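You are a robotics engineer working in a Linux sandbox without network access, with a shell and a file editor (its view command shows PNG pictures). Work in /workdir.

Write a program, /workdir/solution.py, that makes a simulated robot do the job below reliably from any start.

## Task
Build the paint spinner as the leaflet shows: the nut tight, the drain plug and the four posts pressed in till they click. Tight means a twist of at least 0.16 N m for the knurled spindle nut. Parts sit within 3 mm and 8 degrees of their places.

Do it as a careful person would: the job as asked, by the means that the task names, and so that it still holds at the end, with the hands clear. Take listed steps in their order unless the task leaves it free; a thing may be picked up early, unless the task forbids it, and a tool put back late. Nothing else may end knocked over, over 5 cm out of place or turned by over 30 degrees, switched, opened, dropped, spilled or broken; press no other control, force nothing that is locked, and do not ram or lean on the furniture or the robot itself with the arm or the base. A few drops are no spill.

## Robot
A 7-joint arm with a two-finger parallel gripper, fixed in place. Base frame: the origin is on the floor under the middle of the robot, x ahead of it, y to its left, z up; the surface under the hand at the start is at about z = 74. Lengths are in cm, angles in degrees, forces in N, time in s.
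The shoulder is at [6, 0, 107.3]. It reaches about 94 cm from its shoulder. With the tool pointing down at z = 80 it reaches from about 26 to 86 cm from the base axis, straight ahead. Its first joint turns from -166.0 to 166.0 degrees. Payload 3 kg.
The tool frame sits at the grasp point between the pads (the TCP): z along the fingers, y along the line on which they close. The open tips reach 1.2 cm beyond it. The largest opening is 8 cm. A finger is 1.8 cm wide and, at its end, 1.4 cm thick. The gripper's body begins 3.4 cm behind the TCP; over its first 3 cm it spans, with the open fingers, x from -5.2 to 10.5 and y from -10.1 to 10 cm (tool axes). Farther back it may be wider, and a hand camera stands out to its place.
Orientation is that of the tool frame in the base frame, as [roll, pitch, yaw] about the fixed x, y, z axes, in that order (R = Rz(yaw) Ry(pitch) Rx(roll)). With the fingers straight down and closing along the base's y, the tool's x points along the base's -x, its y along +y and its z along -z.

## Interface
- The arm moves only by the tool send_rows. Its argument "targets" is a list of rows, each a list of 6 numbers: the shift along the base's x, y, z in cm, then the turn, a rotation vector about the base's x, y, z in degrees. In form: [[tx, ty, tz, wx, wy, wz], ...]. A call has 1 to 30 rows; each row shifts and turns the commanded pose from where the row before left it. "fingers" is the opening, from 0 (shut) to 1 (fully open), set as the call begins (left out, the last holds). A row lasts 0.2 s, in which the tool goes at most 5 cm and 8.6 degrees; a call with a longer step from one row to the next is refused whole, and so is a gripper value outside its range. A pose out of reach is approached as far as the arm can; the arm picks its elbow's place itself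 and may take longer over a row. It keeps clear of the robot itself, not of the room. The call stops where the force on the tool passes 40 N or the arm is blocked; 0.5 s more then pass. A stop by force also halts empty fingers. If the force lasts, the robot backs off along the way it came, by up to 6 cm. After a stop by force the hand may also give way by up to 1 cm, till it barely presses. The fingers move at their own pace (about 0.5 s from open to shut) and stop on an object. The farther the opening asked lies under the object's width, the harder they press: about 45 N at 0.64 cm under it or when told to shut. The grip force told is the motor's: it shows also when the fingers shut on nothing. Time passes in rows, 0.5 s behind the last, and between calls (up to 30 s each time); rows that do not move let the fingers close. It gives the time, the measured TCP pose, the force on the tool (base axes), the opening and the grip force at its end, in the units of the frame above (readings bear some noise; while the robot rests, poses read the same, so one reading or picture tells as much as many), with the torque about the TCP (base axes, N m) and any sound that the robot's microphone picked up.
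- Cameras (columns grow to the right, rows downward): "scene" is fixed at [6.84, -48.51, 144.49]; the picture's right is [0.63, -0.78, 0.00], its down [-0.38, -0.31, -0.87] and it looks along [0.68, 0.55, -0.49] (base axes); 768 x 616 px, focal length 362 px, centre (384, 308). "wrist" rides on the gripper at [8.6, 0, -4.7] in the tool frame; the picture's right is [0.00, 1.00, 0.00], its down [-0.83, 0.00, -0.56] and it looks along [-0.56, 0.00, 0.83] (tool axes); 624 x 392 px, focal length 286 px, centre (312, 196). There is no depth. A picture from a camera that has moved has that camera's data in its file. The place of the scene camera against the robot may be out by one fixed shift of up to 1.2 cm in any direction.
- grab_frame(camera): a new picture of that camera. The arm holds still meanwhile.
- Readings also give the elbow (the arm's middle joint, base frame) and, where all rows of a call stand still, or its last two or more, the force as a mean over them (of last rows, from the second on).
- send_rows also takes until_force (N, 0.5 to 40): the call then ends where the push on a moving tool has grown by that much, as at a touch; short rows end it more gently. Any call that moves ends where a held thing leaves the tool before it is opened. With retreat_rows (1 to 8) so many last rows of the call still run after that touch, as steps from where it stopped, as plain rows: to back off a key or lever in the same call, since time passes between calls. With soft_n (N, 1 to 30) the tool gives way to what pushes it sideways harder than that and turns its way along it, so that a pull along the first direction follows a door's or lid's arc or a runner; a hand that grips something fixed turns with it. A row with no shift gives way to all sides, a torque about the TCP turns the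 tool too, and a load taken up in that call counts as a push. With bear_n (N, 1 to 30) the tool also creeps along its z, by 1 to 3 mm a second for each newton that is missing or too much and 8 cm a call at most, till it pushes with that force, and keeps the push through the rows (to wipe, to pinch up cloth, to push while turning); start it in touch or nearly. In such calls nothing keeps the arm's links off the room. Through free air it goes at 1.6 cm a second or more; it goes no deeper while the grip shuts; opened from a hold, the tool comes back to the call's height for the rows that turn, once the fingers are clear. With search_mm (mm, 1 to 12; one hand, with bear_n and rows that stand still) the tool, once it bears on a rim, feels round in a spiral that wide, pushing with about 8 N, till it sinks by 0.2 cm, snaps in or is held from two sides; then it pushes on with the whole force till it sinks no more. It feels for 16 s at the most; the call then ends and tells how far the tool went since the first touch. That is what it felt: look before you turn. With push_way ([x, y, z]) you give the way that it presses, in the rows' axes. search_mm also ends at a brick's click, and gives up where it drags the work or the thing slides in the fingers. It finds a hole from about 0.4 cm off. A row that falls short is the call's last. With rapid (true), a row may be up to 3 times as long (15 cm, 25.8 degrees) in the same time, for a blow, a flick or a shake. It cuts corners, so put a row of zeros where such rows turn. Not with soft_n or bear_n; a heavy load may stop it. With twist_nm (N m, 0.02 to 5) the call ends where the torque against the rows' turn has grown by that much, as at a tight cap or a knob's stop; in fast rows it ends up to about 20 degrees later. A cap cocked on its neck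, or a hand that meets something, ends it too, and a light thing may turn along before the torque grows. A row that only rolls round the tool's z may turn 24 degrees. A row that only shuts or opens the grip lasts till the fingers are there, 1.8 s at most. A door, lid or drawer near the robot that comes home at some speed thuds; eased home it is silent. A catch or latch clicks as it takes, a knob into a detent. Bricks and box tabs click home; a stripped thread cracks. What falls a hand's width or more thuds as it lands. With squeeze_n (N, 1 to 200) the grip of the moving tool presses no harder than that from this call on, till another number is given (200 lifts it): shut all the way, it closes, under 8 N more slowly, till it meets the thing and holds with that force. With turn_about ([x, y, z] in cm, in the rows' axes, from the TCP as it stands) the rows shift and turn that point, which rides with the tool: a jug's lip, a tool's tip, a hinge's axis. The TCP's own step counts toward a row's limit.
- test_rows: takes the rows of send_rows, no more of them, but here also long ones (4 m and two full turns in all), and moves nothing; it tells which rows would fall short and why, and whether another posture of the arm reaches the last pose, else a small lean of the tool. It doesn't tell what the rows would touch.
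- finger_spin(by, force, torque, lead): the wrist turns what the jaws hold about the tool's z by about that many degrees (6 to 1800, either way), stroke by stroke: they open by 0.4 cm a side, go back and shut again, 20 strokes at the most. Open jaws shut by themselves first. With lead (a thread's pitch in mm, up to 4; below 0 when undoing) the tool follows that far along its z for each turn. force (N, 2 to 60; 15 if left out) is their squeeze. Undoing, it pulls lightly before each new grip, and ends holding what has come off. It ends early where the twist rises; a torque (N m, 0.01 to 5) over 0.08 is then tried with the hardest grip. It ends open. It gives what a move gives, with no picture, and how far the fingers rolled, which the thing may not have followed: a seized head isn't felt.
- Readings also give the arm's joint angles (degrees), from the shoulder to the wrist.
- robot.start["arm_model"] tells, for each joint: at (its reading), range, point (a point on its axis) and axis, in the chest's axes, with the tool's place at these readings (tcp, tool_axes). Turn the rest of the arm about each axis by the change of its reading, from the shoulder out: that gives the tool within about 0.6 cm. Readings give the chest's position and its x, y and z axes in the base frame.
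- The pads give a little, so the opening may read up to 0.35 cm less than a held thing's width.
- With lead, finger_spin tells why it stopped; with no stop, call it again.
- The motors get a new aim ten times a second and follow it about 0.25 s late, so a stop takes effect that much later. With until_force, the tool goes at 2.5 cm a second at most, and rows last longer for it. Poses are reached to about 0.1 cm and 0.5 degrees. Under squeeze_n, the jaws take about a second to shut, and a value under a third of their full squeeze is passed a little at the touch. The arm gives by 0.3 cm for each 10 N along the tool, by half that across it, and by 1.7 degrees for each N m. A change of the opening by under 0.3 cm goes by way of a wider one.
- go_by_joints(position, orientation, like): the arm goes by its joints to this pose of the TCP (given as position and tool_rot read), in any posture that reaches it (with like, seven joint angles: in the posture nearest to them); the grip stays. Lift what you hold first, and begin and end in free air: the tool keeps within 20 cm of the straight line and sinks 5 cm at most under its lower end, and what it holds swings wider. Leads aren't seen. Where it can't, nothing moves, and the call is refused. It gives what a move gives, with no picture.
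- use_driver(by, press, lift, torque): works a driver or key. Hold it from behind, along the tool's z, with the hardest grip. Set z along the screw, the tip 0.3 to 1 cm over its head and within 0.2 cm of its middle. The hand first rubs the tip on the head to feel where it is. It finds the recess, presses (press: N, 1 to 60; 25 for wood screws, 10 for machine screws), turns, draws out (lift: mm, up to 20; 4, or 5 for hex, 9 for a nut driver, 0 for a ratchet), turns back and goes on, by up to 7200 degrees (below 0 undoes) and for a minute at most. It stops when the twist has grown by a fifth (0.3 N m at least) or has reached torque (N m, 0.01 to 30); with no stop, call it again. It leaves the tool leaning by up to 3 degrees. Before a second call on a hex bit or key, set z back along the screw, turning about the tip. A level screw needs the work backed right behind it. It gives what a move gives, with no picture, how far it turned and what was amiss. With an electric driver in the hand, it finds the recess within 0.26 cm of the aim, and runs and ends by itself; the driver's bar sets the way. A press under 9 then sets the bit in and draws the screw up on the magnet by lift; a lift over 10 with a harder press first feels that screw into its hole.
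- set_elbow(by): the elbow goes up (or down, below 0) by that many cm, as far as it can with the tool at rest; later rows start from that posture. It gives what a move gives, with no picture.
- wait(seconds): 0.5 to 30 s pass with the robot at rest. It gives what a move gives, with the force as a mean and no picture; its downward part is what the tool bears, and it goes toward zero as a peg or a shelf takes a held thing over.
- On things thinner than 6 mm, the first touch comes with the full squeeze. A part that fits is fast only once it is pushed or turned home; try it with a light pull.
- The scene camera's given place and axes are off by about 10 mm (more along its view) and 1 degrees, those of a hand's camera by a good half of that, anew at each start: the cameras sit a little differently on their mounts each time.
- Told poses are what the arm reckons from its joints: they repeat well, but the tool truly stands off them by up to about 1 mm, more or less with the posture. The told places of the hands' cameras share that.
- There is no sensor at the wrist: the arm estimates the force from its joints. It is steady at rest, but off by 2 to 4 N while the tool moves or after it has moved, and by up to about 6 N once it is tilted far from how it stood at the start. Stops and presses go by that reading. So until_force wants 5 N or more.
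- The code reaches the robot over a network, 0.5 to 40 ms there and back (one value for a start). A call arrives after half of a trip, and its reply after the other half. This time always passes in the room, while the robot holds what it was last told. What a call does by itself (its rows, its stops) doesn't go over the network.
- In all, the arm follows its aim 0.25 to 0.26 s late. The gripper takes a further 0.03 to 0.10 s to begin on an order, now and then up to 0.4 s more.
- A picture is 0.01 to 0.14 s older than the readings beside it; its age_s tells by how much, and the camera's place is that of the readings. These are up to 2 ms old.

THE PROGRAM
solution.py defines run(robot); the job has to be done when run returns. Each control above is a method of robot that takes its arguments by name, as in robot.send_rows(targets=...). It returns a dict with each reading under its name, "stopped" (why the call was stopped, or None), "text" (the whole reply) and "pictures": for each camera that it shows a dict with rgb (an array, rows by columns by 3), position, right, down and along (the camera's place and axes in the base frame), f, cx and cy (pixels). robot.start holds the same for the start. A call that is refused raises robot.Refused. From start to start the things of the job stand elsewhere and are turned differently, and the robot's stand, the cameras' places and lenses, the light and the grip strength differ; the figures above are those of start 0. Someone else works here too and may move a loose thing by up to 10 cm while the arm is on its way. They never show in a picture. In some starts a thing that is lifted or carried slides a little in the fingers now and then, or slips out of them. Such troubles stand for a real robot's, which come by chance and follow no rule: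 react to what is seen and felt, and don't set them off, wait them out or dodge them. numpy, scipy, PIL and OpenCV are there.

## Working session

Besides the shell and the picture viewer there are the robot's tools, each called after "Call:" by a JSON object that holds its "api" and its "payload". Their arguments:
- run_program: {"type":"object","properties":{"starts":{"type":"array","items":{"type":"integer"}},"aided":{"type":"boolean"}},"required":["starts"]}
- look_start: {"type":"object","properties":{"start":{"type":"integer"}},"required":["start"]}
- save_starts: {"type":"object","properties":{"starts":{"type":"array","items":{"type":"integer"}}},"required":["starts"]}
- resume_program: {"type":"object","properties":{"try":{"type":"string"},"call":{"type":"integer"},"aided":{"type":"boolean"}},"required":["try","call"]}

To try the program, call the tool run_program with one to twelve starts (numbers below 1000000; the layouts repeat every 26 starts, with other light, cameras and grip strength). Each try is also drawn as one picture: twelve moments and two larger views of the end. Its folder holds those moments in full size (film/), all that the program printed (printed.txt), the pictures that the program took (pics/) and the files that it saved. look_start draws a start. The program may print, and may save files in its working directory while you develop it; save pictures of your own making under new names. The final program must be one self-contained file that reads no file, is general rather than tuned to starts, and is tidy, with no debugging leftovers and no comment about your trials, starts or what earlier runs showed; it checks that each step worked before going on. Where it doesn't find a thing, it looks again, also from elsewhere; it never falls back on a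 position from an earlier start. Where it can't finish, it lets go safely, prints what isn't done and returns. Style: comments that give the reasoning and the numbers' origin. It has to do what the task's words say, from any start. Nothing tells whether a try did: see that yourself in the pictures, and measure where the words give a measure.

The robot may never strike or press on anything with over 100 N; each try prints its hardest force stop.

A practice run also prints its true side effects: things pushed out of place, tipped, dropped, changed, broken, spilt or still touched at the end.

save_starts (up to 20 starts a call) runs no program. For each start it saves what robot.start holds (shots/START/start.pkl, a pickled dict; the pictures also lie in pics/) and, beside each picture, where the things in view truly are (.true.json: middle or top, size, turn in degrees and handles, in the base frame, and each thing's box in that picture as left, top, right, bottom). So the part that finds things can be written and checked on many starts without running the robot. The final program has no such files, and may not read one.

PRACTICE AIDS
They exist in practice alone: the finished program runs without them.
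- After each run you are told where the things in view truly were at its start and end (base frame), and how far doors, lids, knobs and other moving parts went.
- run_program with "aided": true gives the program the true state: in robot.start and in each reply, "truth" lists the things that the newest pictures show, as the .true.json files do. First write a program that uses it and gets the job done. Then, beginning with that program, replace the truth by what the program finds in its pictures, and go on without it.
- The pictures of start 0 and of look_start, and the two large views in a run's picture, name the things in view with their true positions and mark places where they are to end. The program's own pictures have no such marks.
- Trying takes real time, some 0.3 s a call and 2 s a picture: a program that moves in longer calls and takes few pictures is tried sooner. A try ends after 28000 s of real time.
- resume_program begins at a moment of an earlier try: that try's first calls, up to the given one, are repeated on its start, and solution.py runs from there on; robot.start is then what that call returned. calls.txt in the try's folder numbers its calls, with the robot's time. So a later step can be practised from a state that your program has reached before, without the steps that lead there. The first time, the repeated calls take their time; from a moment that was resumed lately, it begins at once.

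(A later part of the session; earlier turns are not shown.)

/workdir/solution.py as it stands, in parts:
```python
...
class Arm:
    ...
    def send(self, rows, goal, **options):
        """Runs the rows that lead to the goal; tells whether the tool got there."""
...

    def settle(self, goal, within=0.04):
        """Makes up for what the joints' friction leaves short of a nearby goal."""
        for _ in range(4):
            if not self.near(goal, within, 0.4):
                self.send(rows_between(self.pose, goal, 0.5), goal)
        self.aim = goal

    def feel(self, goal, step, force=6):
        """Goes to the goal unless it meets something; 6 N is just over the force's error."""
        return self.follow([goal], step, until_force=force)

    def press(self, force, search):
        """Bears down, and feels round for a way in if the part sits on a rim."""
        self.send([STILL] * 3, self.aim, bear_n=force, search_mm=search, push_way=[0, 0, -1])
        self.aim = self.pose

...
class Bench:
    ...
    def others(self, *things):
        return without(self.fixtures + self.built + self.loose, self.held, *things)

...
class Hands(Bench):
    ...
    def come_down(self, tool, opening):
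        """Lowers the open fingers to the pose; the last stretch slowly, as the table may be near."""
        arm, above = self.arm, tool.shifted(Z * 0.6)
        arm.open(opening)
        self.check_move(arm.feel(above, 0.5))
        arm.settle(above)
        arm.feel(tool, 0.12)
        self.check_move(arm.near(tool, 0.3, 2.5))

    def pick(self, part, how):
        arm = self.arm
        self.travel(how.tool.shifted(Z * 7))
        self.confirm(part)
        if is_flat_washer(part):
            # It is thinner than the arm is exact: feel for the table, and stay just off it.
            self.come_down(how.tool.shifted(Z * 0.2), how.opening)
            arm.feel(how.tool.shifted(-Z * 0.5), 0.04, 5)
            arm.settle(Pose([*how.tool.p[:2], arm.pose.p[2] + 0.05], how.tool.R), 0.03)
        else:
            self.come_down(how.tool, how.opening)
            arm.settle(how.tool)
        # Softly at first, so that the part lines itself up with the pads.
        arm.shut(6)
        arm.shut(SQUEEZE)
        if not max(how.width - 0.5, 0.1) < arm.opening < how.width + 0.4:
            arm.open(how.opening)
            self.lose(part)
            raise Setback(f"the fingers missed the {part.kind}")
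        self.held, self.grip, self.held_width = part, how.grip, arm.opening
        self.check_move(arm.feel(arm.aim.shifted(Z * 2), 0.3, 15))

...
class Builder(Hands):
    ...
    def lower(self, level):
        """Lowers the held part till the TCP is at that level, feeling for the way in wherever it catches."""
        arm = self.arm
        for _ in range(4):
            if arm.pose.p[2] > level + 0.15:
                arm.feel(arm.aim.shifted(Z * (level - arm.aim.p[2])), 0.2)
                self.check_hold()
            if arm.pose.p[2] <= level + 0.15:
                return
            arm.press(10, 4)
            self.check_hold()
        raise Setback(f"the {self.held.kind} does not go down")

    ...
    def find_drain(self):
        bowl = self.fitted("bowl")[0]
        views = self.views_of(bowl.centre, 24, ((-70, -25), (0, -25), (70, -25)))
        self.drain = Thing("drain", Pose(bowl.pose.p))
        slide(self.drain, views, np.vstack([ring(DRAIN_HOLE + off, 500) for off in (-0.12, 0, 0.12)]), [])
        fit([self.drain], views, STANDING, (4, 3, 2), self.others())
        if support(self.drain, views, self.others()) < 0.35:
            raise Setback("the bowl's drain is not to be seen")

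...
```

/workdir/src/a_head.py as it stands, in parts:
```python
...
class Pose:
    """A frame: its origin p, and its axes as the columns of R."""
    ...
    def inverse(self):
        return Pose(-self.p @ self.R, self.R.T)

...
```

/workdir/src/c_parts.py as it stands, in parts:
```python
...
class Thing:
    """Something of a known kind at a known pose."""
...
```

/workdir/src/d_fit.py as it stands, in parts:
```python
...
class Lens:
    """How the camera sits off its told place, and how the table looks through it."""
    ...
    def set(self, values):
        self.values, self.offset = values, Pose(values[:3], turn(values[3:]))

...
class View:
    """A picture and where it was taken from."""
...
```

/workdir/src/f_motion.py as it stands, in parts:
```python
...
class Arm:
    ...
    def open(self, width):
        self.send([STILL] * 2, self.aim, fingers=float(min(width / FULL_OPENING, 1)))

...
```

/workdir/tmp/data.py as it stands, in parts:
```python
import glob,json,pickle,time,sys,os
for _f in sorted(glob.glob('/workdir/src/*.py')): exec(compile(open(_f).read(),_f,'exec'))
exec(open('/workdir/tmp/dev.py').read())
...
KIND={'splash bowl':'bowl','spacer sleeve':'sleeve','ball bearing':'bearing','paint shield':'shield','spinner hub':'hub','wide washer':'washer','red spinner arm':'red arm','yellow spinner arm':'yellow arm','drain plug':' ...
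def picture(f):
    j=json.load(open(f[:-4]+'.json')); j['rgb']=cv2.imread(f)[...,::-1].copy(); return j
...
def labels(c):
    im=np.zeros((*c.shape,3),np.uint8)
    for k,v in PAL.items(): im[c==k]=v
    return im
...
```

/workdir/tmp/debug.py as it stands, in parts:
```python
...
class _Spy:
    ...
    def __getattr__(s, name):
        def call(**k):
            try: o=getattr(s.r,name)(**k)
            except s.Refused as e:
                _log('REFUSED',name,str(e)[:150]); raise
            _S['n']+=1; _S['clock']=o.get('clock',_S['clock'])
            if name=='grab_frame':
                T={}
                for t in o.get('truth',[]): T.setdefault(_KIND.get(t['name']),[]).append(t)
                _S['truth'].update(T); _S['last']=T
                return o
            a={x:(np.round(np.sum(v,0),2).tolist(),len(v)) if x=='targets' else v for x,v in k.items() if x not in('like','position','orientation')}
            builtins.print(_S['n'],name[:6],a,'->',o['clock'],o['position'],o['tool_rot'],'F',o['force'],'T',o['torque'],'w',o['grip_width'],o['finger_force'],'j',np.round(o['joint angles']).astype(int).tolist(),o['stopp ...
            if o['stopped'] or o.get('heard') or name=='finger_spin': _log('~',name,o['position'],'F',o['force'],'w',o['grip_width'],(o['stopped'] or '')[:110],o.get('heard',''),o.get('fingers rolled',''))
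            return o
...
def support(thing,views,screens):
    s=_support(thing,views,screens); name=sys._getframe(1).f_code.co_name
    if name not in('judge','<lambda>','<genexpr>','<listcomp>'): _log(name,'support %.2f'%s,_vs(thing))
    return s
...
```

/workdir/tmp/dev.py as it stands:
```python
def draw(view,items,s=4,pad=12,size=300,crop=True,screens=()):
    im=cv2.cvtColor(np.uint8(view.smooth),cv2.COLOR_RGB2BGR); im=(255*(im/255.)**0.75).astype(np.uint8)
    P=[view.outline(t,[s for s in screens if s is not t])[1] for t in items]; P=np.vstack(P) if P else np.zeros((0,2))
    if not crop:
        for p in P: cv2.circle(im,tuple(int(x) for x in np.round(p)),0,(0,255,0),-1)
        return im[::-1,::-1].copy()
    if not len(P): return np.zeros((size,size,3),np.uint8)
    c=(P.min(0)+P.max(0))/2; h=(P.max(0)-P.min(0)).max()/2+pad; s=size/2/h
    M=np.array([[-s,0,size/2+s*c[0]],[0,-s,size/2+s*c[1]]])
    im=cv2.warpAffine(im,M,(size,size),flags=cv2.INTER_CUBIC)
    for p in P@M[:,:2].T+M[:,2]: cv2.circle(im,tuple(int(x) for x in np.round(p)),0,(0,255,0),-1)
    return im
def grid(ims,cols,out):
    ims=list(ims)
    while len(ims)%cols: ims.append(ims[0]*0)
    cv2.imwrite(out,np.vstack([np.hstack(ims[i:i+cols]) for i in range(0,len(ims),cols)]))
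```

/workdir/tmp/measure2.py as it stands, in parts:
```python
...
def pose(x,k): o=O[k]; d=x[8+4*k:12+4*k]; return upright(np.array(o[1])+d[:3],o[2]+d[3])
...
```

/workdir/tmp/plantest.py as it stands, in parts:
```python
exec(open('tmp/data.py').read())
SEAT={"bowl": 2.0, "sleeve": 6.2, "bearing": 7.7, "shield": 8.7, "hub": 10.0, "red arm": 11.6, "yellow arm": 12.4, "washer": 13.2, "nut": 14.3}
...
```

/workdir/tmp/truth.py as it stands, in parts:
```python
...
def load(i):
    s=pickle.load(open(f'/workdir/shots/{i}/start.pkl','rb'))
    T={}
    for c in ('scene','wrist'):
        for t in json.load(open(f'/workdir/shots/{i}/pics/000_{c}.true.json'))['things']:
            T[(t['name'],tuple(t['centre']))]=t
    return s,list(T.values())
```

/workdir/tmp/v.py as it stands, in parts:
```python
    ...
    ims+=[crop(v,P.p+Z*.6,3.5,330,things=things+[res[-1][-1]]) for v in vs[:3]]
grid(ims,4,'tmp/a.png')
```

```bash
cd /workdir && cat >> tmp/data.py <<'EOF'
class Rec: pass
def records(d,tag=None,ns=None):
    d=glob.glob('/workdir/runs/'+d)[0] if not d.startswith('/') else d
    for r in pickle.load(open(d+'/rec.pkl','rb')):
        if tag and tag not in r['tags'] or ns and r['n'] not in ns: continue
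        o=Rec(); o.__dict__.update(r); o.dir=d; lens=Lens(); lens.set(r['lens']); lens.table_tint=r['tint']; o.lens=lens
        o.view=View(picture(d+'/pics/%03d_wrist.png'%r['n']),lens,r['opening']); o.tool=Pose(*r['tool'])
        for k in ('fixtures','built','loose','missing'): setattr(o,k,[Thing(a,Pose(p,R)) for a,p,R in r[k]])
        o.things=o.fixtures+o.built+o.loose
        if r['held']: o.grip=Pose(*r['grip']); o.held=Thing(r['held'],o.tool@o.grip.inverse())
        yield o
EOF
cat > tmp/show.py <<'EOF'
exec(open('tmp/data.py').read())
# show.py run n1 n2 ... [-l]
ns=[int(a) for a in sys.argv[2:] if a.isdigit()]
ims=[]
for r in records(sys.argv[1],ns=ns):
    ts=r.things+([r.held] if r.held else [])
    im=draw(r.view,[] if '-p' in sys.argv else ts,crop=False,screens=ts); cv2.putText(im,f'{r.n} {r.tags[:2]}',(3,12),0,.4,(0,255,0)); ims.append(im)
    if '-l' in sys.argv: ims.append(labels(r.view.colours)[::-1,::-1])
grid(ims,2,'tmp/a.png')
EOF
ls runs/018_start17/pics | tail -70 | head -20 | tr '\n' ' '; python tmp/show.py '018*' 75 95 104 108 111 114 116 119; sed -n '/^7[6-9] /,/^105 /p' runs/018_start17/io.txt | cut -c1-330
```

```text
070_wrist.json 070_wrist.png 073_wrist.json 073_wrist.png 075_wrist.json 075_wrist.png 078_wrist.json 078_wrist.png 081_wrist.json 081_wrist.png 084_wrist.json 084_wrist.png 088_wrist.json 088_wrist.png 113_wrist.json 113_wrist.png 124_wrist.json 124_wrist.png 128_wrist.json 128_wrist.png 76 send_r {'targets': ([0.0, 0.0, 0.0, 0.0, 0.0, 0.0], 2), 'fingers': 0.26875} -> 94.5 [53.14, 48.96, 84.63] [-180.0, 0.0, -180.0] F [1.5, 2.2, -1.9] T [-0.29, 0.29, -0.1] w 2.21 0.2 j [52, 39, -7, 96, 6, 45, 42]  
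77 send_r {'targets': ([-0.0, 0.0, -6.4, 0.0, 0.0, -0.0], 13), 'until_force': 6} -> 97.6 [53.1, 49.0, 78.26] [-180.0, 0.0, -180.0] F [1.7, 0.2, -1.6] T [-0.05, 0.21, 0.02] w 2.21 0.1 j [53, 46, -8, 95, 9, 40, 41]  
78 send_r {'targets': ([0.06, -0.03, -0.06, 0.0, 0.0, -0.0], 1)} -> 98.3 [53.18, 48.92, 78.27] [-180.0, 0.0, -180.0] F [1.4, 0.0, -1.8] T [-0.08, 0.29, 0.05] w 2.21 0.0 j [53, 46, -8, 95, 9, 40, 41]  
79 send_r {'targets': ([-0.02, 0.05, -0.07, 0.0, 0.0, -0.0], 1)} -> 99.0 [53.23, 49.02, 78.14] [-180.0, 0.0, -180.0] F [0.6, -0.1, -1.5] T [-0.05, 0.17, 0.13] w 2.21 0.1 j [53, 46, -8, 94, 9, 40, 41]  
80 send_r {'targets': ([-0.07, -0.05, 0.06, 0.0, 0.0, -0.0], 1)} -> 99.8 [53.07, 49.02, 78.16] [-180.0, 0.0, -180.0] F [0.4, 0.4, -1.3] T [-0.11, 0.14, 0.12] w 2.21 0.1 j [53, 46, -8, 95, 9, 40, 41]  
81 send_r {'targets': ([0.09, -0.05, 0.04, 0.0, 0.0, -0.0], 1)} -> 100.5 [53.15, 48.94, 78.26] [-180.0, 0.0, -180.0] F [0.2, -0.2, -1.6] T [-0.03, 0.21, 0.05] w 2.21 0.0 j [53, 46, -8, 95, 9, 40, 41]  
82 send_r {'targets': ([0.0, 0.0, -0.6, 0.0, 0.0, 0.0], 5), 'until_force': 6} -> 102.0 [53.19, 48.97, 77.7] [-180.0, 0.0, -180.0] F [-1.0, -0.9, -1.5] T [0.07, -0.08, 0.01] w 2.21 0.1 j [53, 47, -8, 94, 9, 39, 41]  
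83 send_r {'targets': ([-0.03, 0.0, -0.1, 0.0, 0.0, -0.0], 1)} -> 102.7 [53.12, 48.89, 77.53] [-180.0, 0.0, -180.0] F [-0.6, -0.2, -1.9] T [-0.01, -0.03, 0.15] w 2.21 0.0 j [53, 47, -8, 94, 9, 39, 41]  
84 send_r {'targets': ([0.04, 0.08, 0.07, 0.0, 0.0, -0.0], 1)} -> 103.4 [53.18, 49.01, 77.56] [-180.0, 0.0, -180.0] F [-0.7, -0.8, -1.9] T [-0.01, -0.06, -0.02] w 2.21 0.1 j [53, 47, -8, 94, 9, 39, 41]  
85 send_r {'targets': ([-0.02, -0.04, 0.04, 0.0, 0.0, -0.0], 1)} -> 104.1 [53.22, 49.01, 77.66] [-180.0, 0.0, -180.0] F [-0.4, -0.7, -1.2] T [-0.05, 0.04, 0.04] w 2.21 0.2 j [53, 47, -8, 94, 9, 39, 41]  
86 send_r {'targets': ([-0.06, -0.04, -0.06, 0.0, 0.0, -0.0], 1)} -> 104.8 [53.15, 48.92, 77.56] [-180.0, 0.0, -180.0] F [-0.3, -0.4, -1.2] T [-0.09, 0.08, 0.09] w 2.21 0.1 j [53, 47, -8, 94, 9, 39, 41]  
87 send_r {'targets': ([0.0, 0.0, 0.0, 0.0, 0.0, 0.0], 6), 'fingers': 0.0, 'squeeze_n': 6} -> 107.5 [53.15, 48.93, 77.57] [-179.9, 0.0, -180.0] F [-0.3, -0.4, -1.0] T [-0.02, 0.08, 0.09] w 0.38 5.6 j [53, 47, -8, 94, 9, 39, 41]  
88 send_r {'targets': ([0.0, 0.0, 0.0, 0.0, 0.0, 0.0], 6), 'fingers': 0.0, 'squeeze_n': 27} -> 109.2 [53.15, 48.93, 77.57] [-179.8, 0.0, 180.0] F [-0.3, -0.2, -1.3] T [-0.15, 0.06, 0.08] w 0.37 27.4 j [53, 47, -8, 94, 9, 39, 41]  
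89 send_r {'targets': ([0.0, 0.0, 2.0, 0.0, 0.0, 0.0], 7), 'until_force': 15} -> 111.1 [53.14, 48.9, 79.56] [-179.7, -0.1, 179.9] F [-0.4, -1.2, -4.1] T [0.48, -0.05, 0.1] w 0.37 26.9 j [53, 45, -8, 95, 8, 41, 41]  
90 send_r {'targets': ([0.0, 0.0, 14.9, 0.0, 0.0, 0.0], 20)} -> 115.7 [53.15, 48.93, 94.56] [-179.8, -0.1, 179.9] F [1.0, -0.2, -5.1] T [0.36, 0.11, -0.12] w 0.37 26.8 j [54, 30, -9, 95, 5, 56, 43]  
91 send_r {'targets': ([5.94, -9.97, 0.0, 0.0, 0.0, 6.96], 8)} -> 117.8 [59.07, 38.99, 94.63] [179.9, -0.2, -173.3] F [1.7, -1.0, -3.6] T [0.36, 0.29, -0.07] w 0.37 27.2 j [45, 27, -10, 100, 6, 53, 26]  
92 send_r {'targets': ([3.97, -10.53, 0.0, 0.0, 0.0, 6.96], 8)} -> 119.9 [63.07, 28.39, 94.61] [-179.7, -0.1, -166.3] F [1.0, 1.0, -3.0] T [0.11, 0.37, -0.03] w 0.37 26.9 j [36, 24, -11, 106, 5, 51, 10]  
93 send_r {'targets': ([1.85, -9.38, 0.0, 0.0, 0.0, 6.09], 7)} -> 122.0 [64.84, 19.11, 94.6] [180.0, 0.0, -160.0] F [0.6, 1.8, -3.5] T [0.02, 0.28, 0.01] w 0.37 26.8 j [31, 21, -14, 111, 6, 50, -6]  
94 go_by_ {} -> 123.1 [64.85, 19.09, 94.52] [180.0, 0.0, -160.0] F [0.7, 0.7, -2.2] T [0.19, 0.17, -0.06] w 0.37 27.4 j [18, 20, 0, 111, 0, 49, -2]  
96 send_r {'targets': ([0.0, 0.0, -1.6, 0.0, 0.0, 0.0], 4), 'until_force': 6} -> 124.5 [64.85, 19.17, 92.95] [180.0, 0.0, -160.0] F [0.9, 1.1, -1.5] T [0.24, 0.31, 0.06] w 0.37 26.8 j [18, 22, 0, 111, 0, 47, -2]  
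97 send_r {'targets': ([0.07, -0.08, -0.05, -0.0, -0.0, -0.0], 1)} -> 125.2 [64.94, 19.03, 92.83] [180.0, 0.0, -160.0] F [1.0, 0.6, -1.6] T [0.27, 0.33, -0.02] w 0.37 26.8 j [18, 22, 0, 111, 0, 47, -2]  
98 send_r {'targets': ([-0.02, 0.06, 0.07, -0.0, -0.0, -0.0], 1)} -> 125.9 [64.97, 19.14, 92.99] [180.0, 0.0, -160.0] F [1.3, 0.3, -2.6] T [0.16, 0.32, -0.09] w 0.37 27.7 j [18, 22, 0, 111, 0, 47, -2]  
99 send_r {'targets': ([-0.05, -0.05, -0.09, -0.0, -0.0, -0.0], 1)} -> 126.6 [64.91, 19.04, 92.85] [180.0, 0.0, -160.0] F [0.8, -0.4, -3.8] T [0.26, 0.34, 0.06] w 0.37 27.4 j [18, 22, 0, 111, 0, 47, -2]  
100 send_r {'targets': ([0.01, 0.05, 0.05, -0.0, -0.0, -0.0], 1)} -> 127.3 [64.91, 19.05, 92.86] [180.0, 0.0, -160.0] F [0.6, -0.3, -3.8] T [0.29, 0.32, 0.1] w 0.37 27.2 j [18, 22, 0, 111, 0, 47, -2]  
101 send_r {'targets': ([0.0, 0.0, -5.96, 0.0, 0.0, 0.0], 30), 'until_force': 6} -> 133.8 [64.86, 19.17, 86.92] [180.0, 0.0, -160.0] F [0.0, -2.3, -4.0] T [0.44, 0.18, 0.01] w 0.37 27.0 j [18, 28, 0, 112, 0, 40, -2]  
102 send_r {'targets': ([0.0, 0.0, -5.96, 0.0, 0.0, 0.0], 30), 'until_force': 6} -> 138.4 [64.91, 19.2, 83.51] [-178.8, 0.3, -160.0] F [0.4, 0.9, -0.8] T [-0.15, 0.2, -0.02] w 0.37 27.0 j [18, 31, 0, 112, -2, 36, 0] stopped in row 21: the force on the tool changed by as much as was asked; the commanded pose now lies on the row's
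103 send_r {'targets': ([0.0, 0.0, 0.0, 0.0, 0.0, 0.0], 3), 'bear_n': 10, 'search_mm': 4, 'push_way': [0, 0, -1]} -> 143.1 [64.85, 19.14, 79.54] [-179.2, -0.2, -157.8] F [1.7, -1.9, -4.3] T [0.03, 0.19, 0.04] w 0.37 27.5 j [18, 36, 0, 111, -2, 33, -2] stopped in row 3: it sank and bears again, or is held from two sides; the comm
105 send_r {'targets': ([0.0, 0.0, 0.0, 0.0, 0.0, 0.0], 2), 'fingers': 0.15875} -> 144.3 [64.88, 19.15, 79.56] [-179.5, -0.2, -157.9] F [0.7, -1.2, -2.0] T [0.04, 0.25, 0.08] w 1.26 0.1 j [18, 36, 1, 111, -2, 33, -3]  Traceback (most recent call last):
  File "/workdir/tmp/show.py", line 5, in <module>
    for r in records(sys.argv[1],ns=ns):
             ~~~~~~~^^^^^^^^^^^^^^^^^^^
  File "<string>", line 42, in records
  File "<string>", line 7, in picture
FileNotFoundError: [Errno 2] No such file or directory: '/workdir/runs/018_start17/pics/095_wrist.json'
```

View /workdir/tmp/a.png

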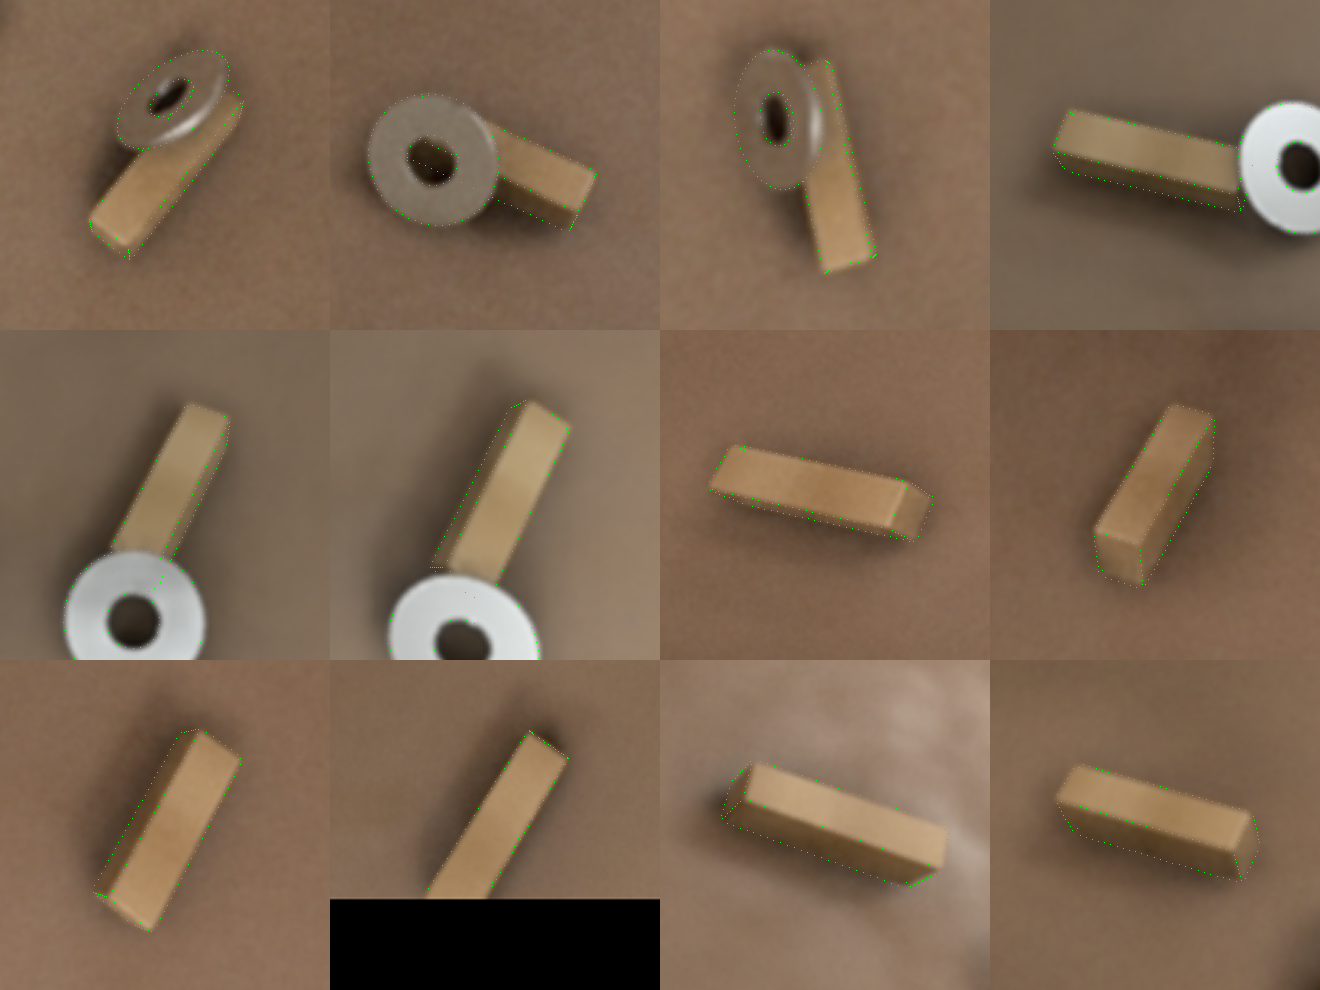

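```bash
cd /workdir && python - <<'EOF'
s=open('tmp/data.py').read()
s=s.replace("    for r in pickle.load(open(d+'/rec.pkl','rb')):","    fs=sorted(glob.glob(d+'/pics/*_wrist.png'),key=lambda f:int(os.path.basename(f).split('_')[0])); R=pickle.load(open(d+'/rec.pkl','rb'))\n    for r,f in zip(R,fs[-len(R):]):").replace("picture(d+'/pics/%03d_wrist.png'%r['n'])","picture(f)")
open('tmp/data.py','w').write(s)
EOF
ls runs/018_start17/pics/*_wrist.png | wc -l; sed -n 100,124p runs/018_start17/calls.txt | cut -c1-120; python tmp/show.py '018*' 75 95 104 108 111 114 116 117 119
```

```text
55
100 127.3 s send_rows
101 133.8 s send_rows
102 138.4 s send_rows
103 143.1 s send_rows
104 143.1 s grab_frame
105 144.3 s send_rows
106 145.7 s send_rows
107 147.4 s send_rows
108 147.4 s grab_frame
109 149.5 s send_rows
110 151.2 s send_rows
111 151.2 s grab_frame
112 153.1 s send_rows
113 153.1 s grab_frame
114 155.2 s send_rows
115 156.9 s send_rows
116 156.9 s grab_frame
117 159.9 s send_rows
118 161.6 s send_rows
119 161.6 s grab_frame
120 162.5 s send_rows
121 162.5 s grab_frame
122 164.7 s send_rows
123 166.3 s send_rows
124 166.3 s grab_frame
```

View /workdir/tmp/a.png

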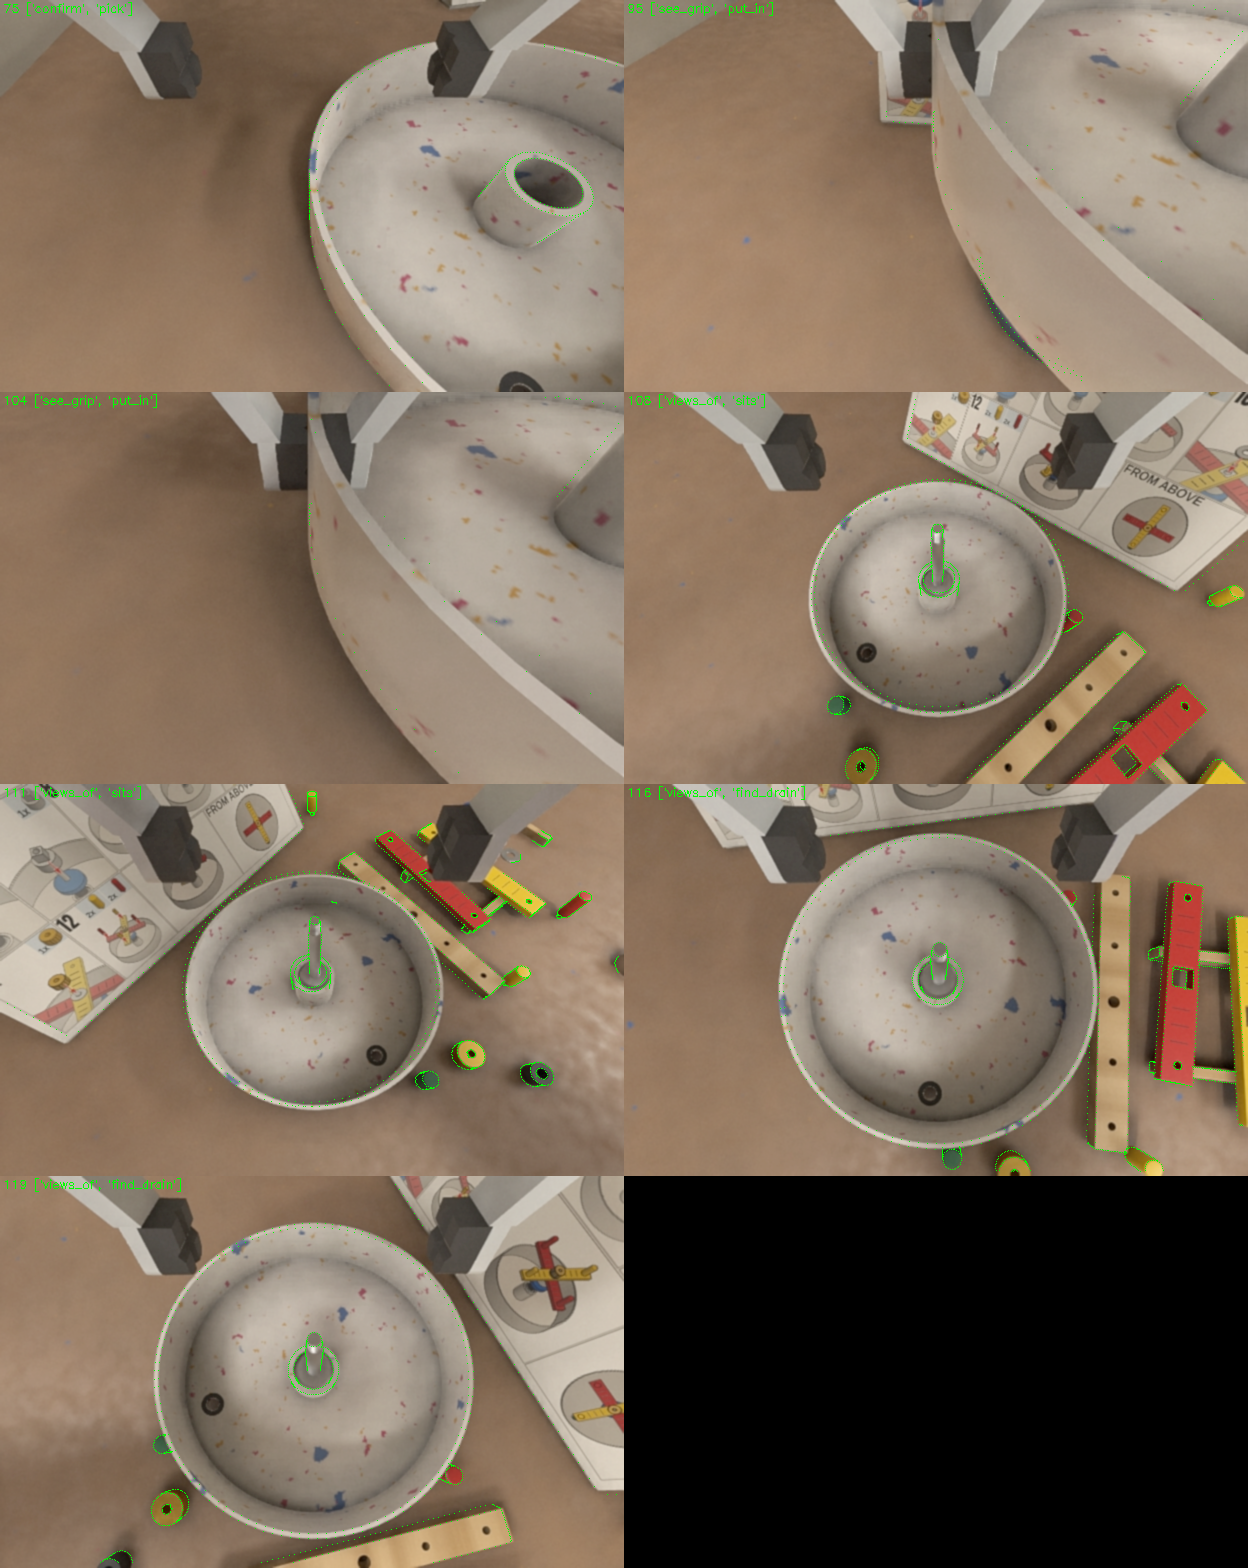

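```bash
cd /workdir && cat > tmp/ed.py <<'EOF'
import glob
def sub(a,b,n=1):
    fs=[f for f in sorted(glob.glob('/workdir/src/*.py'))+['/workdir/tmp/debug.py'] if a in open(f).read()]
    assert len(fs)==1,(fs,a)
    s=open(fs[0]).read(); assert n==0 or s.count(a)==n,(s.count(a),a); open(fs[0],'w').write(s.replace(a,b))
def between(a,z,b):
    fs=[f for f in sorted(glob.glob('/workdir/src/*.py')) if a in open(f).read()]
    assert len(fs)==1,(fs,a)
    s=open(fs[0]).read(); i=s.index(a); j=s.index(z,i+1) if z else len(s); open(fs[0],'w').write(s[:i]+b+s[j:])
EOF
cat > tmp/mk.sh <<'EOF'
cd /workdir; cat src/*.py tmp/debug.py > solution.py; python -c "import ast;ast.parse(open('solution.py').read())"; python -m pyflakes solution.py 2>/dev/null | head; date
EOF
python - <<'EOF'
exec(open('tmp/ed.py').read())
sub("support(self.drain, views, self.others())","support(self.drain, views, [self.foot])")
between("    def settle(","    def feel(",'''    def settle(self, goal, within=(0.06, 0.06, 0.12)):
        """Makes up for what the joints' friction leaves short of a nearby goal.

        Each move scatters by about 0.035 cm of itself, so only a part of the error is taken off.
        """
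        for _ in range(5):
            if np.any(abs(goal.p - self.pose.p) > within):
                self.send([[*map(float, 0.6 * (goal.p - self.pose.p)), 0.0, 0.0, 0.0]], goal)
        self.aim = goal

''')
sub("how.tool.R), 0.03)","how.tool.R), (0.15, 0.15, 0.035))")
sub("""        arm.settle(above)
        arm.feel(tool""","""        arm.feel(tool""")
sub("arm.press(10, 4)","""arm.press(10, 9 if self.held.kind == "bowl" else 4)""")
EOF
sh tmp/mk.sh
```

```text
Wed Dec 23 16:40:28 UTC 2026
```

Call:
{"api": "run_program", "payload": {"starts": [17,2,13], "aided": true}}

```text
start 17: the program ran to its end; ended at 1009 s after 598 calls; force stops 0; side effects: none; picture: runs/019_start17/film.png
truly, at the start (base frame, cm): splash bowl middle [53.2, 37.2, 76.5], turned -107.0 degrees; spacer sleeve middle [48.1, -4.2, 74.7], turned 83.0 degrees; ball bearing middle [48.7, -31.5, 74.5], turned 96.0 degrees; paint shield middle [77.0, -31.4, 74.6], turned -150.0 degrees; spinner hub middle [47.8, -24.5, 75.6], turned -121.0 degrees; wide washer middle [68.4, -28.6, 74.1], turned -69.0 degrees; red spinner arm middle [72.4, -14.3, 75.8], turned -5.0 degrees; yellow spinner arm middle [69.5, -20.8, 75.8], turned 0.0 degrees; drain plug middle [54.8, 5.2, 75.3], turned 65.0 degrees; red canvas post middle [57.7, -24.4, 76.0], turned 90.0 degrees; red canvas post middle [78.1, -2.7, 76.0], turned -78.0 degrees; yellow canvas post middle [56.2, -10.8, 75.6], turned 163.0 degrees; yellow canvas post middle [94.1, -11.4, 75.6], turned -30.0 degrees; knurled spindle nut middle [53.6, -0.4, 74.7], turned -60.0 degrees; cast spinner foot middle [69.0, 8.0, 81.4], turned -90.0 degrees
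truly, at the end (base frame, cm): splash bowl middle [68.9, 7.9, 78.5], turned -88.0 degrees; paint shield middle [69.0, 8.0, 83.3], turned -143.0 degrees; spinner hub middle [69.0, 8.0, 85.6], turned -94.0 degrees; red spinner arm middle [69.0, 8.0, 86.0], turned 86.0 degrees; yellow spinner arm middle [69.0, 8.0, 86.8], turned -5.0 degrees; red canvas post middle [69.6, 16.0, 87.7], turned 101.0 degrees; red canvas post middle [68.4, 0.0, 87.7], turned 152.0 degrees; yellow canvas post middle [77.0, 7.3, 88.1], turned 112.0 degrees; yellow canvas post middle [94.1, -11.4, 75.6], turned -30.0 degrees; knurled spindle nut middle [69.0, 7.9, 88.2], turned -84.0 degrees; leaflet middle [96.0, 14.7, 87.3], turned -75.0 degrees

start 2: the program ran to its end; ended at 1046 s after 570 calls; force stops 0; side effects: none; picture: runs/019_start2/film.png
truly, at the start (base frame, cm): splash bowl middle [70.5, 52.8, 76.5], turned 58.0 degrees; spacer sleeve middle [39.2, -5.5, 74.7], turned 20.0 degrees; ball bearing middle [52.1, -28.8, 74.5], turned 89.0 degrees; paint shield middle [85.4, -20.0, 74.6], turned 43.0 degrees; spinner hub middle [70.4, -38.8, 75.6], turned -89.0 degrees; wide washer middle [76.4, -22.3, 74.1], turned -98.0 degrees; red spinner arm middle [71.3, -6.0, 75.8], turned -3.0 degrees; yellow spinner arm middle [68.6, -13.4, 75.5], turned 6.0 degrees; drain plug middle [59.7, -1.0, 75.3], turned -29.0 degrees; red canvas post middle [54.9, 15.0, 76.0], turned 138.0 degrees; red canvas post middle [43.0, 0.1, 76.0], turned 61.0 degrees; yellow canvas post middle [41.5, 9.0, 75.6], turned -77.0 degrees; yellow canvas post middle [54.8, 1.6, 74.7], turned -86.0 degrees; knurled spindle nut middle [62.4, -22.5, 74.7], turned -84.0 degrees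; cast spinner foot middle [69.0, 18.0, 81.4], turned -90.0 degrees
truly, at the end (base frame, cm): splash bowl middle [68.9, 18.0, 78.5], turned -90.0 degrees; spacer sleeve middle [69.1, 18.0, 80.9], turned -59.0 degrees; paint shield middle [69.0, 18.0, 83.3], turned -77.0 degrees; spinner hub middle [69.1, 18.0, 85.6], turned -178.0 degrees; wide washer middle [69.0, 18.0, 87.3], turned -86.0 degrees; red spinner arm middle [69.0, 18.0, 86.0], turned 92.0 degrees; yellow spinner arm middle [69.1, 18.0, 86.8], turned 3.0 degrees; drain plug middle [59.5, 18.0, 77.3], turned -119.0 degrees; red canvas post middle [68.8, 26.0, 87.7], turned 150.0 degrees; red canvas post middle [69.3, 10.0, 87.7], turned 72.0 degrees; yellow canvas post middle [77.1, 18.4, 88.1], turned -67.0 degrees; yellow canvas post middle [61.1, 17.6, 88.1], turned 101.0 degrees; knurled spindle nut middle [69.0, 18.0, 88.2], turned -62.0 degrees; cast spinner foot middle [69.0, 18.0, 81.4], turned -90.0 degrees; leaflet middle [99.2, 18.2, 87.3], turned -92.0 degrees

start 13: the program ran to its end; ended at 972 s after 525 calls; force stops 0; side effects: none; picture: runs/019_start13/film.png
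truly, at the start (base frame, cm): splash bowl middle [17.6, 77.4, 76.5], turned 109.0 degrees; spacer sleeve middle [67.5, 48.0, 74.7], turned 57.0 degrees; ball bearing middle [60.9, 20.9, 74.5], turned -22.0 degrees; paint shield middle [78.6, 18.1, 74.6], turned 167.0 degrees; spinner hub middle [31.5, 38.5, 75.6], turned -92.0 degrees; wide washer middle [78.0, 32.6, 74.1], turned -63.0 degrees; red spinner arm middle [60.9, 48.3, 75.8], turned 49.0 degrees; yellow spinner arm middle [72.2, 44.3, 74.4], turned 38.0 degrees; drain plug middle [71.0, 51.8, 75.3], turned 44.0 degrees; red canvas post middle [64.9, 26.5, 76.0], turned 162.0 degrees; red canvas post middle [52.5, 53.4, 76.0], turned 55.0 degrees; yellow canvas post middle [55.5, 27.1, 75.6], turned 38.0 degrees; yellow canvas post middle [72.1, 36.0, 75.6], turned -177.0 degrees; knurled spindle nut middle [54.1, 32.5, 74.7], turned -79.0 degrees
truly, at the end (base frame, cm): splash bowl middle [43.1, 61.4, 78.5], turned -45.0 degrees; paint shield middle [43.1, 61.6, 83.3], turned -133.0 degrees; spinner hub middle [43.1, 61.6, 85.6], turned -46.0 degrees; wide washer middle [43.1, 61.6, 87.3], turned 163.0 degrees; red spinner arm middle [43.1, 61.5, 86.0], turned 134.0 degrees; yellow spinner arm middle [43.1, 61.6, 86.8], turned 44.0 degrees; drain plug middle [36.4, 54.8, 77.3], turned -116.0 degrees; red canvas post middle [48.6, 55.8, 87.7], turned -148.0 degrees; red canvas post middle [37.5, 67.3, 87.7], turned 86.0 degrees; yellow canvas post middle [37.3, 56.0, 88.1], turned 97.0 degrees; yellow canvas post middle [48.8, 67.2, 88.1], turned -178.0 degrees; knurled spindle nut middle [43.1, 61.5, 88.2], turned -69.0 degrees; cast spinner foot middle [43.1, 61.5, 81.4], turned -45.0 degrees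; leaflet middle [57.0, 82.5, 87.3], turned -46.0 degrees
```

```bash
cd /workdir; cat > tmp/lg.sh <<'EOF'
sed -E 's/ +/ /g; s/stopped in row [0-9]+: //; s/; the commanded pose.*(snap)?$/ \1/; s/the force on the tool changed by as much as was asked/FORCE/; s/it sank and bears again, or is held from two sides/SANK/; s/ true \[[^]]*\]//; s/send_rows //; s/support //; s/seen-held \(tool\)//' "$@"
EOF
sed -i "s/(o\['stopped'\] or '')\[:110\],o.get('heard','')/o.get('heard',''),o.get('fingers rolled',''),(o['stopped'] or '')[:150]/; s/\[:150\],o.get('fingers rolled',''))/[:150])/" tmp/debug.py; sh tmp/lg.sh runs/019_start17/out.txt | cut -c1-170 | head -150
```

```text
 0 survey 0
 39 find_foot 0.91 foot err [-0.02 -0.04 0.05] tilt 0/0
 71 lens [ 0.12 0.06 -0.21 -0.08 -0.06 0.24] missing [] cpu 16
 71 foot err [-0.01 -0.03 0.05] tilt 0/0
 71 make_room 0
 71 mount bowl 0
 71 pick bowl cost 0.0 lean 0/0 play 1.8 at [53.17 48.99 77.6 ]
 74 confirm 0.95 bowl err [-0.02 -0.08 0.02] tilt 0/0
 86 grip: held bowl err [0.41 0.03 0.25] tilt 0/1 |  [0.02 0.06 0.03] 0.8
 91 grip: held bowl err [0.23 0.02 0.1 ] tilt 0/0 |  [ 0.28 0.05 -0.11] 1.3
 98 sits 0.93 bowl err [-0.02 -0.06 0.04] tilt 0/0
 98 turn_bowl 0
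 106 find_drain 0.95 drain [59.52 7.68 76.25] tilt 0
 106 mount plug 0
 106 pick plug cost 0.7 lean 10/10 play 1.8 at [54.68 5.21 76.84]
 112 confirm 0.41 plug err [-0.06 0.03 0.05] tilt 0/0
 126 grip: held plug err [-0.06 -0. -0. ] tilt 0/1 |  [ 0.02 -0.03 -0.03] 0.0
 128 ~ [59.51, 7.67, 78.71] F [-2.2, -1.2, 2.8] w 1.49 SANK 
 129 grip: held plug err [-0.05 -0.03 -0.08] tilt 0/0 |  [ 0.13 -0.04 -0.41] 11.2
 136 sits 0.77 plug err [ 0.02 -0.06 -0.06] tilt 0/0
 136 mount sleeve 0
 136 pick sleeve cost 0.0 lean 0/0 play 1.8 at [48.07 -4.27 75.35]
 139 confirm 0.93 sleeve err [-0.05 -0.06 0.05] tilt 0/0
 149 grip: held sleeve err [ 0. -0.02 -0.05] tilt 0/0 |  [-0.1 -0.05 0.01] 0.5
 153 grip: held sleeve err [ 0. -0.03 -0.1 ] tilt 0/0 |  [-0.09 -0.02 -0.01] 0.6
 157 LOSE look sleeve err [ 0. -0.03 4.4 ] tilt 0/0
 160 sits 0.79 sleeve err [-0.05 -0.05 0.14] tilt 0/0
 160 mount bearing 0
 160 pick bearing cost 0.0 lean 0/0 play 1.8 at [ 48.67 -31.49 75.35]
 164 confirm 0.92 bearing err [-0.01 0. 0. ] tilt 0/0
 175 grip: held bearing err [-0.02 0. 0.05] tilt 0/0 |  [-0.02 -0.01 -0.01] 0.1
 178 grip: held bearing err [-0.06 -0.03 0.01] tilt 0/0 |  [-0.05 -0.03 0.01] 0.2
 185 sits 0.88 bearing err [ 0.05 -0.05 0.05] tilt 0/0
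 185 mount shield 0
 185 pick shield cost 0.0 lean 0/0 play 1.8 at [ 77.07 -31.42 75.35]
 188 confirm 0.92 shield err [ 0.04 -0.03 0.05] tilt 0/0
 199 grip: held shield err [-0.02 -0.01 0.08] tilt 0/0 |  [ 0.03 -0.04 0.01] 0.1
 202 grip: held shield err [-0.01 0. 0.04] tilt 0/0 |  [ 0. -0.03 0.03] 0.0
 209 sits 0.77 shield err [-0.03 -0.08 0.04] tilt 0/0
 209 mount hub 0
 209 pick hub cost 0.0 lean 0/0 play 1.8 at [ 47.79 -24.47 75.5 ]
 213 confirm 0.90 hub err [-0.01 0.01 -0.03] tilt 0/0 yaw 2
 223 grip: held hub err [-0.01 0.03 0.03] tilt 0/0 yaw -1 |  [-0.02 -0.04 0.05] 0.1
 226 ~ [68.9, 7.93, 85.47] F [2.0, 0.9, -0.5] w 3.65 SANK 
 227 grip: held hub err [-0.1 0.03 -0.07] tilt 0/0 yaw 4 |  [-0. -0.02 -0.09] 2.0
 235 sits 0.82 hub err [ 0.04 -0.01 -0.01] tilt 0/0 yaw -1
 235 mount red arm 0
 235 pick red arm cost 1.5 lean 3/3 play 1.8 at [ 73.34 -14.39 76.81]
 237 confirm 0.91 red arm err [-0.05 -0.02 0.02] tilt 0/0 yaw 0
 250 grip: held red arm err [-0.01 0.06 -0.03] tilt 0/1 yaw 0 |  [-0.01 -0. 0.1 ] 0.2
 253 grip: held red arm err [-0.05 -0.03 -0.03] tilt 0/1 yaw 0 |  [-0.03 0.01 0.08] 0.2
 260 sits 0.79 red arm err [-0.04 -0.1 -0.08] tilt 0/0 yaw 0
 260 mount yellow arm 0
 260 pick yellow arm cost 0.0 lean 0/0 play 1.8 at [ 69.48 -20.82 76.77]
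 264 confirm 0.90 yellow arm err [-0.01 -0.02 0.02] tilt 0/0 yaw 0
 275 grip: held yellow arm err [-0.02 0.01 0.1 ] tilt 0/0 yaw -1 |  [-0.02 -0.05 0.07] 0.4
 278 grip: held yellow arm err [-0.01 -0.04 0.04] tilt 0/0 yaw -0 |  [-0.02 -0.04 0.13] 0.5
 285 sits 0.85 yellow arm err [ 0.02 -0.08 -0.02] tilt 0/0 yaw 0
 285 mount washer 0
 285 pick washer cost 0.0 lean 0/0 play 1.8 at [ 68.35 -28.63 75.19]
 288 confirm 0.96 washer err [-0.06 0.01 0. ] tilt 0/0
 292 ~ [68.3, -28.56, 75.18] F [-1.3, 1.2, -0.6] w 4.54 FORCE 
 303 grip: held washer err [-0.04 -0.05 0.03] tilt 0/0 |  [ 0.1 -0.03 -0.12] 0.1
 307 grip: held washer err [-0. -0.01 -0.03] tilt 0/0 |  [-0.23 -0.07 0.17] 2.0
 314 sits 0.91 washer err [-0.02 -0.09 -0. ] tilt 0/0
 314 mount nut 0
 314 pick nut cost 0.5 lean 10/10 play 1.8 at [53.56 -0.43 75.49]
 318 confirm 0.79 nut err [0.02 0.01 0. ] tilt 0/0
 327 grip: held nut err [ 0.05 0.02 -0.09] tilt 0/0 |  [-0.01 -0.02 -0.03] 2.0
 330 grip: held nut err [ 0.01 -0. -0.09] tilt 0/0 |  [ 0. -0.03 -0.04] 2.6
 337 sits 0.84 nut err [-0.08 -0.06 0.01] tilt 0/0
 337 tighten 0
 343 ~ finger_spin [68.96, 7.94, 89.42] F [-0.1, 0.3, -0.5] w 4.27 720.0
 347 ~ finger_spin [68.96, 7.99, 89.33] F [2.2, 0.3, -1.3] w 4.18 720.0
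 351 ~ finger_spin [68.98, 7.93, 89.09] F [0.7, 0.5, 0.3] w 4.18 the twist at the wrist rose to the torque asked for 710.0
 351 mount red post 0
 351 pick red post cost 0.0 lean 0/0 play 1.8 at [ 57.64 -24.44 77.3 ]
 356 confirm 0.92 red post err [-0.11 -0.06 0.05] tilt 0/0
 367 grip: held red post err [0.01 0.02 0. ] tilt 0/0 |  [ 0.18 -0.06 -0.03] 1.6
 369 ~ [69.96, 16.1, 88.51] F [-1.2, -0.8, 3.3] w 1.42 SANK 
 370 grip: held red post err [ 0.06 0.05 -0.04] tilt 2/4 |  [ 0.2 -0.03 -0.1 ] 1.7
 377 sits 0.84 red post err [-0.05 -0.01 -0.02] tilt 0/0
 377 mount red post 0
 377 pick red post cost 0.7 lean 10/10 play 1.8 at [78.08 -2.75 77.3 ]
 382 confirm 0.79 red post err [ 0. -0.11 0.05] tilt 0/0
 394 grip: held red post err [-0.04 -0. 0.09] tilt 0/0 |  [ 0.11 -0.05 -0.02] 4.1
 396 ~ [68.45, -0.24, 88.57] F [-0.1, -1.7, 3.2] w 1.42 SANK 
 397 grip: held red post err [-0.04 0.02 0.02] tilt 3/4 |  [ 0.14 -0.03 -0.05] 3.7
 405 sits 0.83 red post err [-0.02 -0.05 0.09] tilt 0/0
 405 mount yellow post 0
 405 pick yellow post cost 0.4 lean 0/0 play 1.8 at [ 56.13 -10.83 76.6 ]
 408 confirm 0.90 yellow post err [-0.09 -0.04 0.05] tilt 0/0
 420 grip: held yellow post err [-0.14 0.02 -0.09] tilt 0/0 |  [ 0.11 -0.06 -0.18] 3.3
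 422 ~ [77.11, 7.31, 88.41] F [-1.5, -0.6, 5.2] w 1.42 SANK 
 423 grip: held yellow post err [-0.02 0.01 -0.14] tilt 2/4 |  [ 0.17 -0.02 -0.2 ] 0.9
 430 sits 0.88 yellow post err [-0.05 -0.07 0.05] tilt 0/0
 430 mount yellow post 0
 430 shift yellow post
 430 !!! Setback: the fingers can't get at the yellow post.
 430 mount yellow post 1
 435 sits 0.14 yellow post err [-16. 1.36 0.98] tilt 0/0
 435 LOSE sits yellow post err [ 0. -0.08 0.05] tilt 0/0
 435 seek yellow post
 453 inspected yellow post err [-0.1 -0.1 0.05] tilt 0/0
 453 shift yellow post
 453 !!! Setback: the fingers can't get at the yellow post.
 453 mount yellow post 2
 459 sits 0.14 yellow post err [-15.97 1.37 0.96] tilt 0/0
 459 LOSE sits yellow post err [-0.1 -0.1 0.05] tilt 0/0
 459 seek yellow post
 478 inspected yellow post err [-0.07 -0.1 0.05] tilt 0/0
 478 shift yellow post
 478 !!! Setback: the fingers can't get at the yellow post.
 478 mount yellow post 3
 483 sits 0.14 yellow post err [-15.84 1.41 0.65] tilt 0/0
 483 LOSE sits yellow post err [-0.07 -0.1 0.05] tilt 0/0
 483 seek yellow post
 501 inspected yellow post err [-0.06 -0.11 0.05] tilt 0/0
 501 shift yellow post
 501 !!! Setback: the fingers can't get at the yellow post.
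 501 mount yellow post 4
 507 sits 0.14 yellow post err [-15.99 1.34 0.88] tilt 0/0
 507 LOSE sits yellow post err [-0.06 -0.11 0.05] tilt 0/0
 507 seek yellow post
 526 inspected yellow post err [-0.07 -0.08 0.05] tilt 0/0
 526 shift yellow post
 526 !!! Setback: the fingers can't get at the yellow post.
 526 mount yellow post 5
 532 sits 0.14 yellow post err [-15.96 1.4 0.83] tilt 0/0
 532 LOSE sits yellow post err [-0.07 -0.08 0.05] tilt 0/0
 532 seek yellow post
 550 inspected yellow post err [-0.06 -0.09 0.05] tilt 0/0
 550 shift yellow post
 550 !!! Setback: the fingers can't get at the yellow post.
 550 mount yellow post 6
 556 sits 0.13 yellow post err [-15.92 1.32 0.81] tilt 0/0
 556 LOSE sits yellow post err [-0.06 -0.09 0.05] tilt 0/0
 556 seek yellow post
 575 inspected yellow post err [-0.06 -0.09 0.05] tilt 0/0
 575 shift yellow post
 575 !!! Setback: the fingers can't get at the yellow post.
 575 mount yellow post 7
 580 sits 0.14 yellow post err [-15.96 1.35 0.93] tilt 0/0
 580 LOSE sits yellow post err [-0.06 -0.09 0.05] tilt 0/0
 580 seek yellow post
 598 inspected yellow post err [-0.07 -0.09 0.05] tilt 0/0
 598 shift yellow post
 598 !!! Setback: the fingers can't get at the yellow post.
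 598 !!! Not done: ('yellow post',)
 598 END clock 1009.5 cpu 63 pictures 149
```

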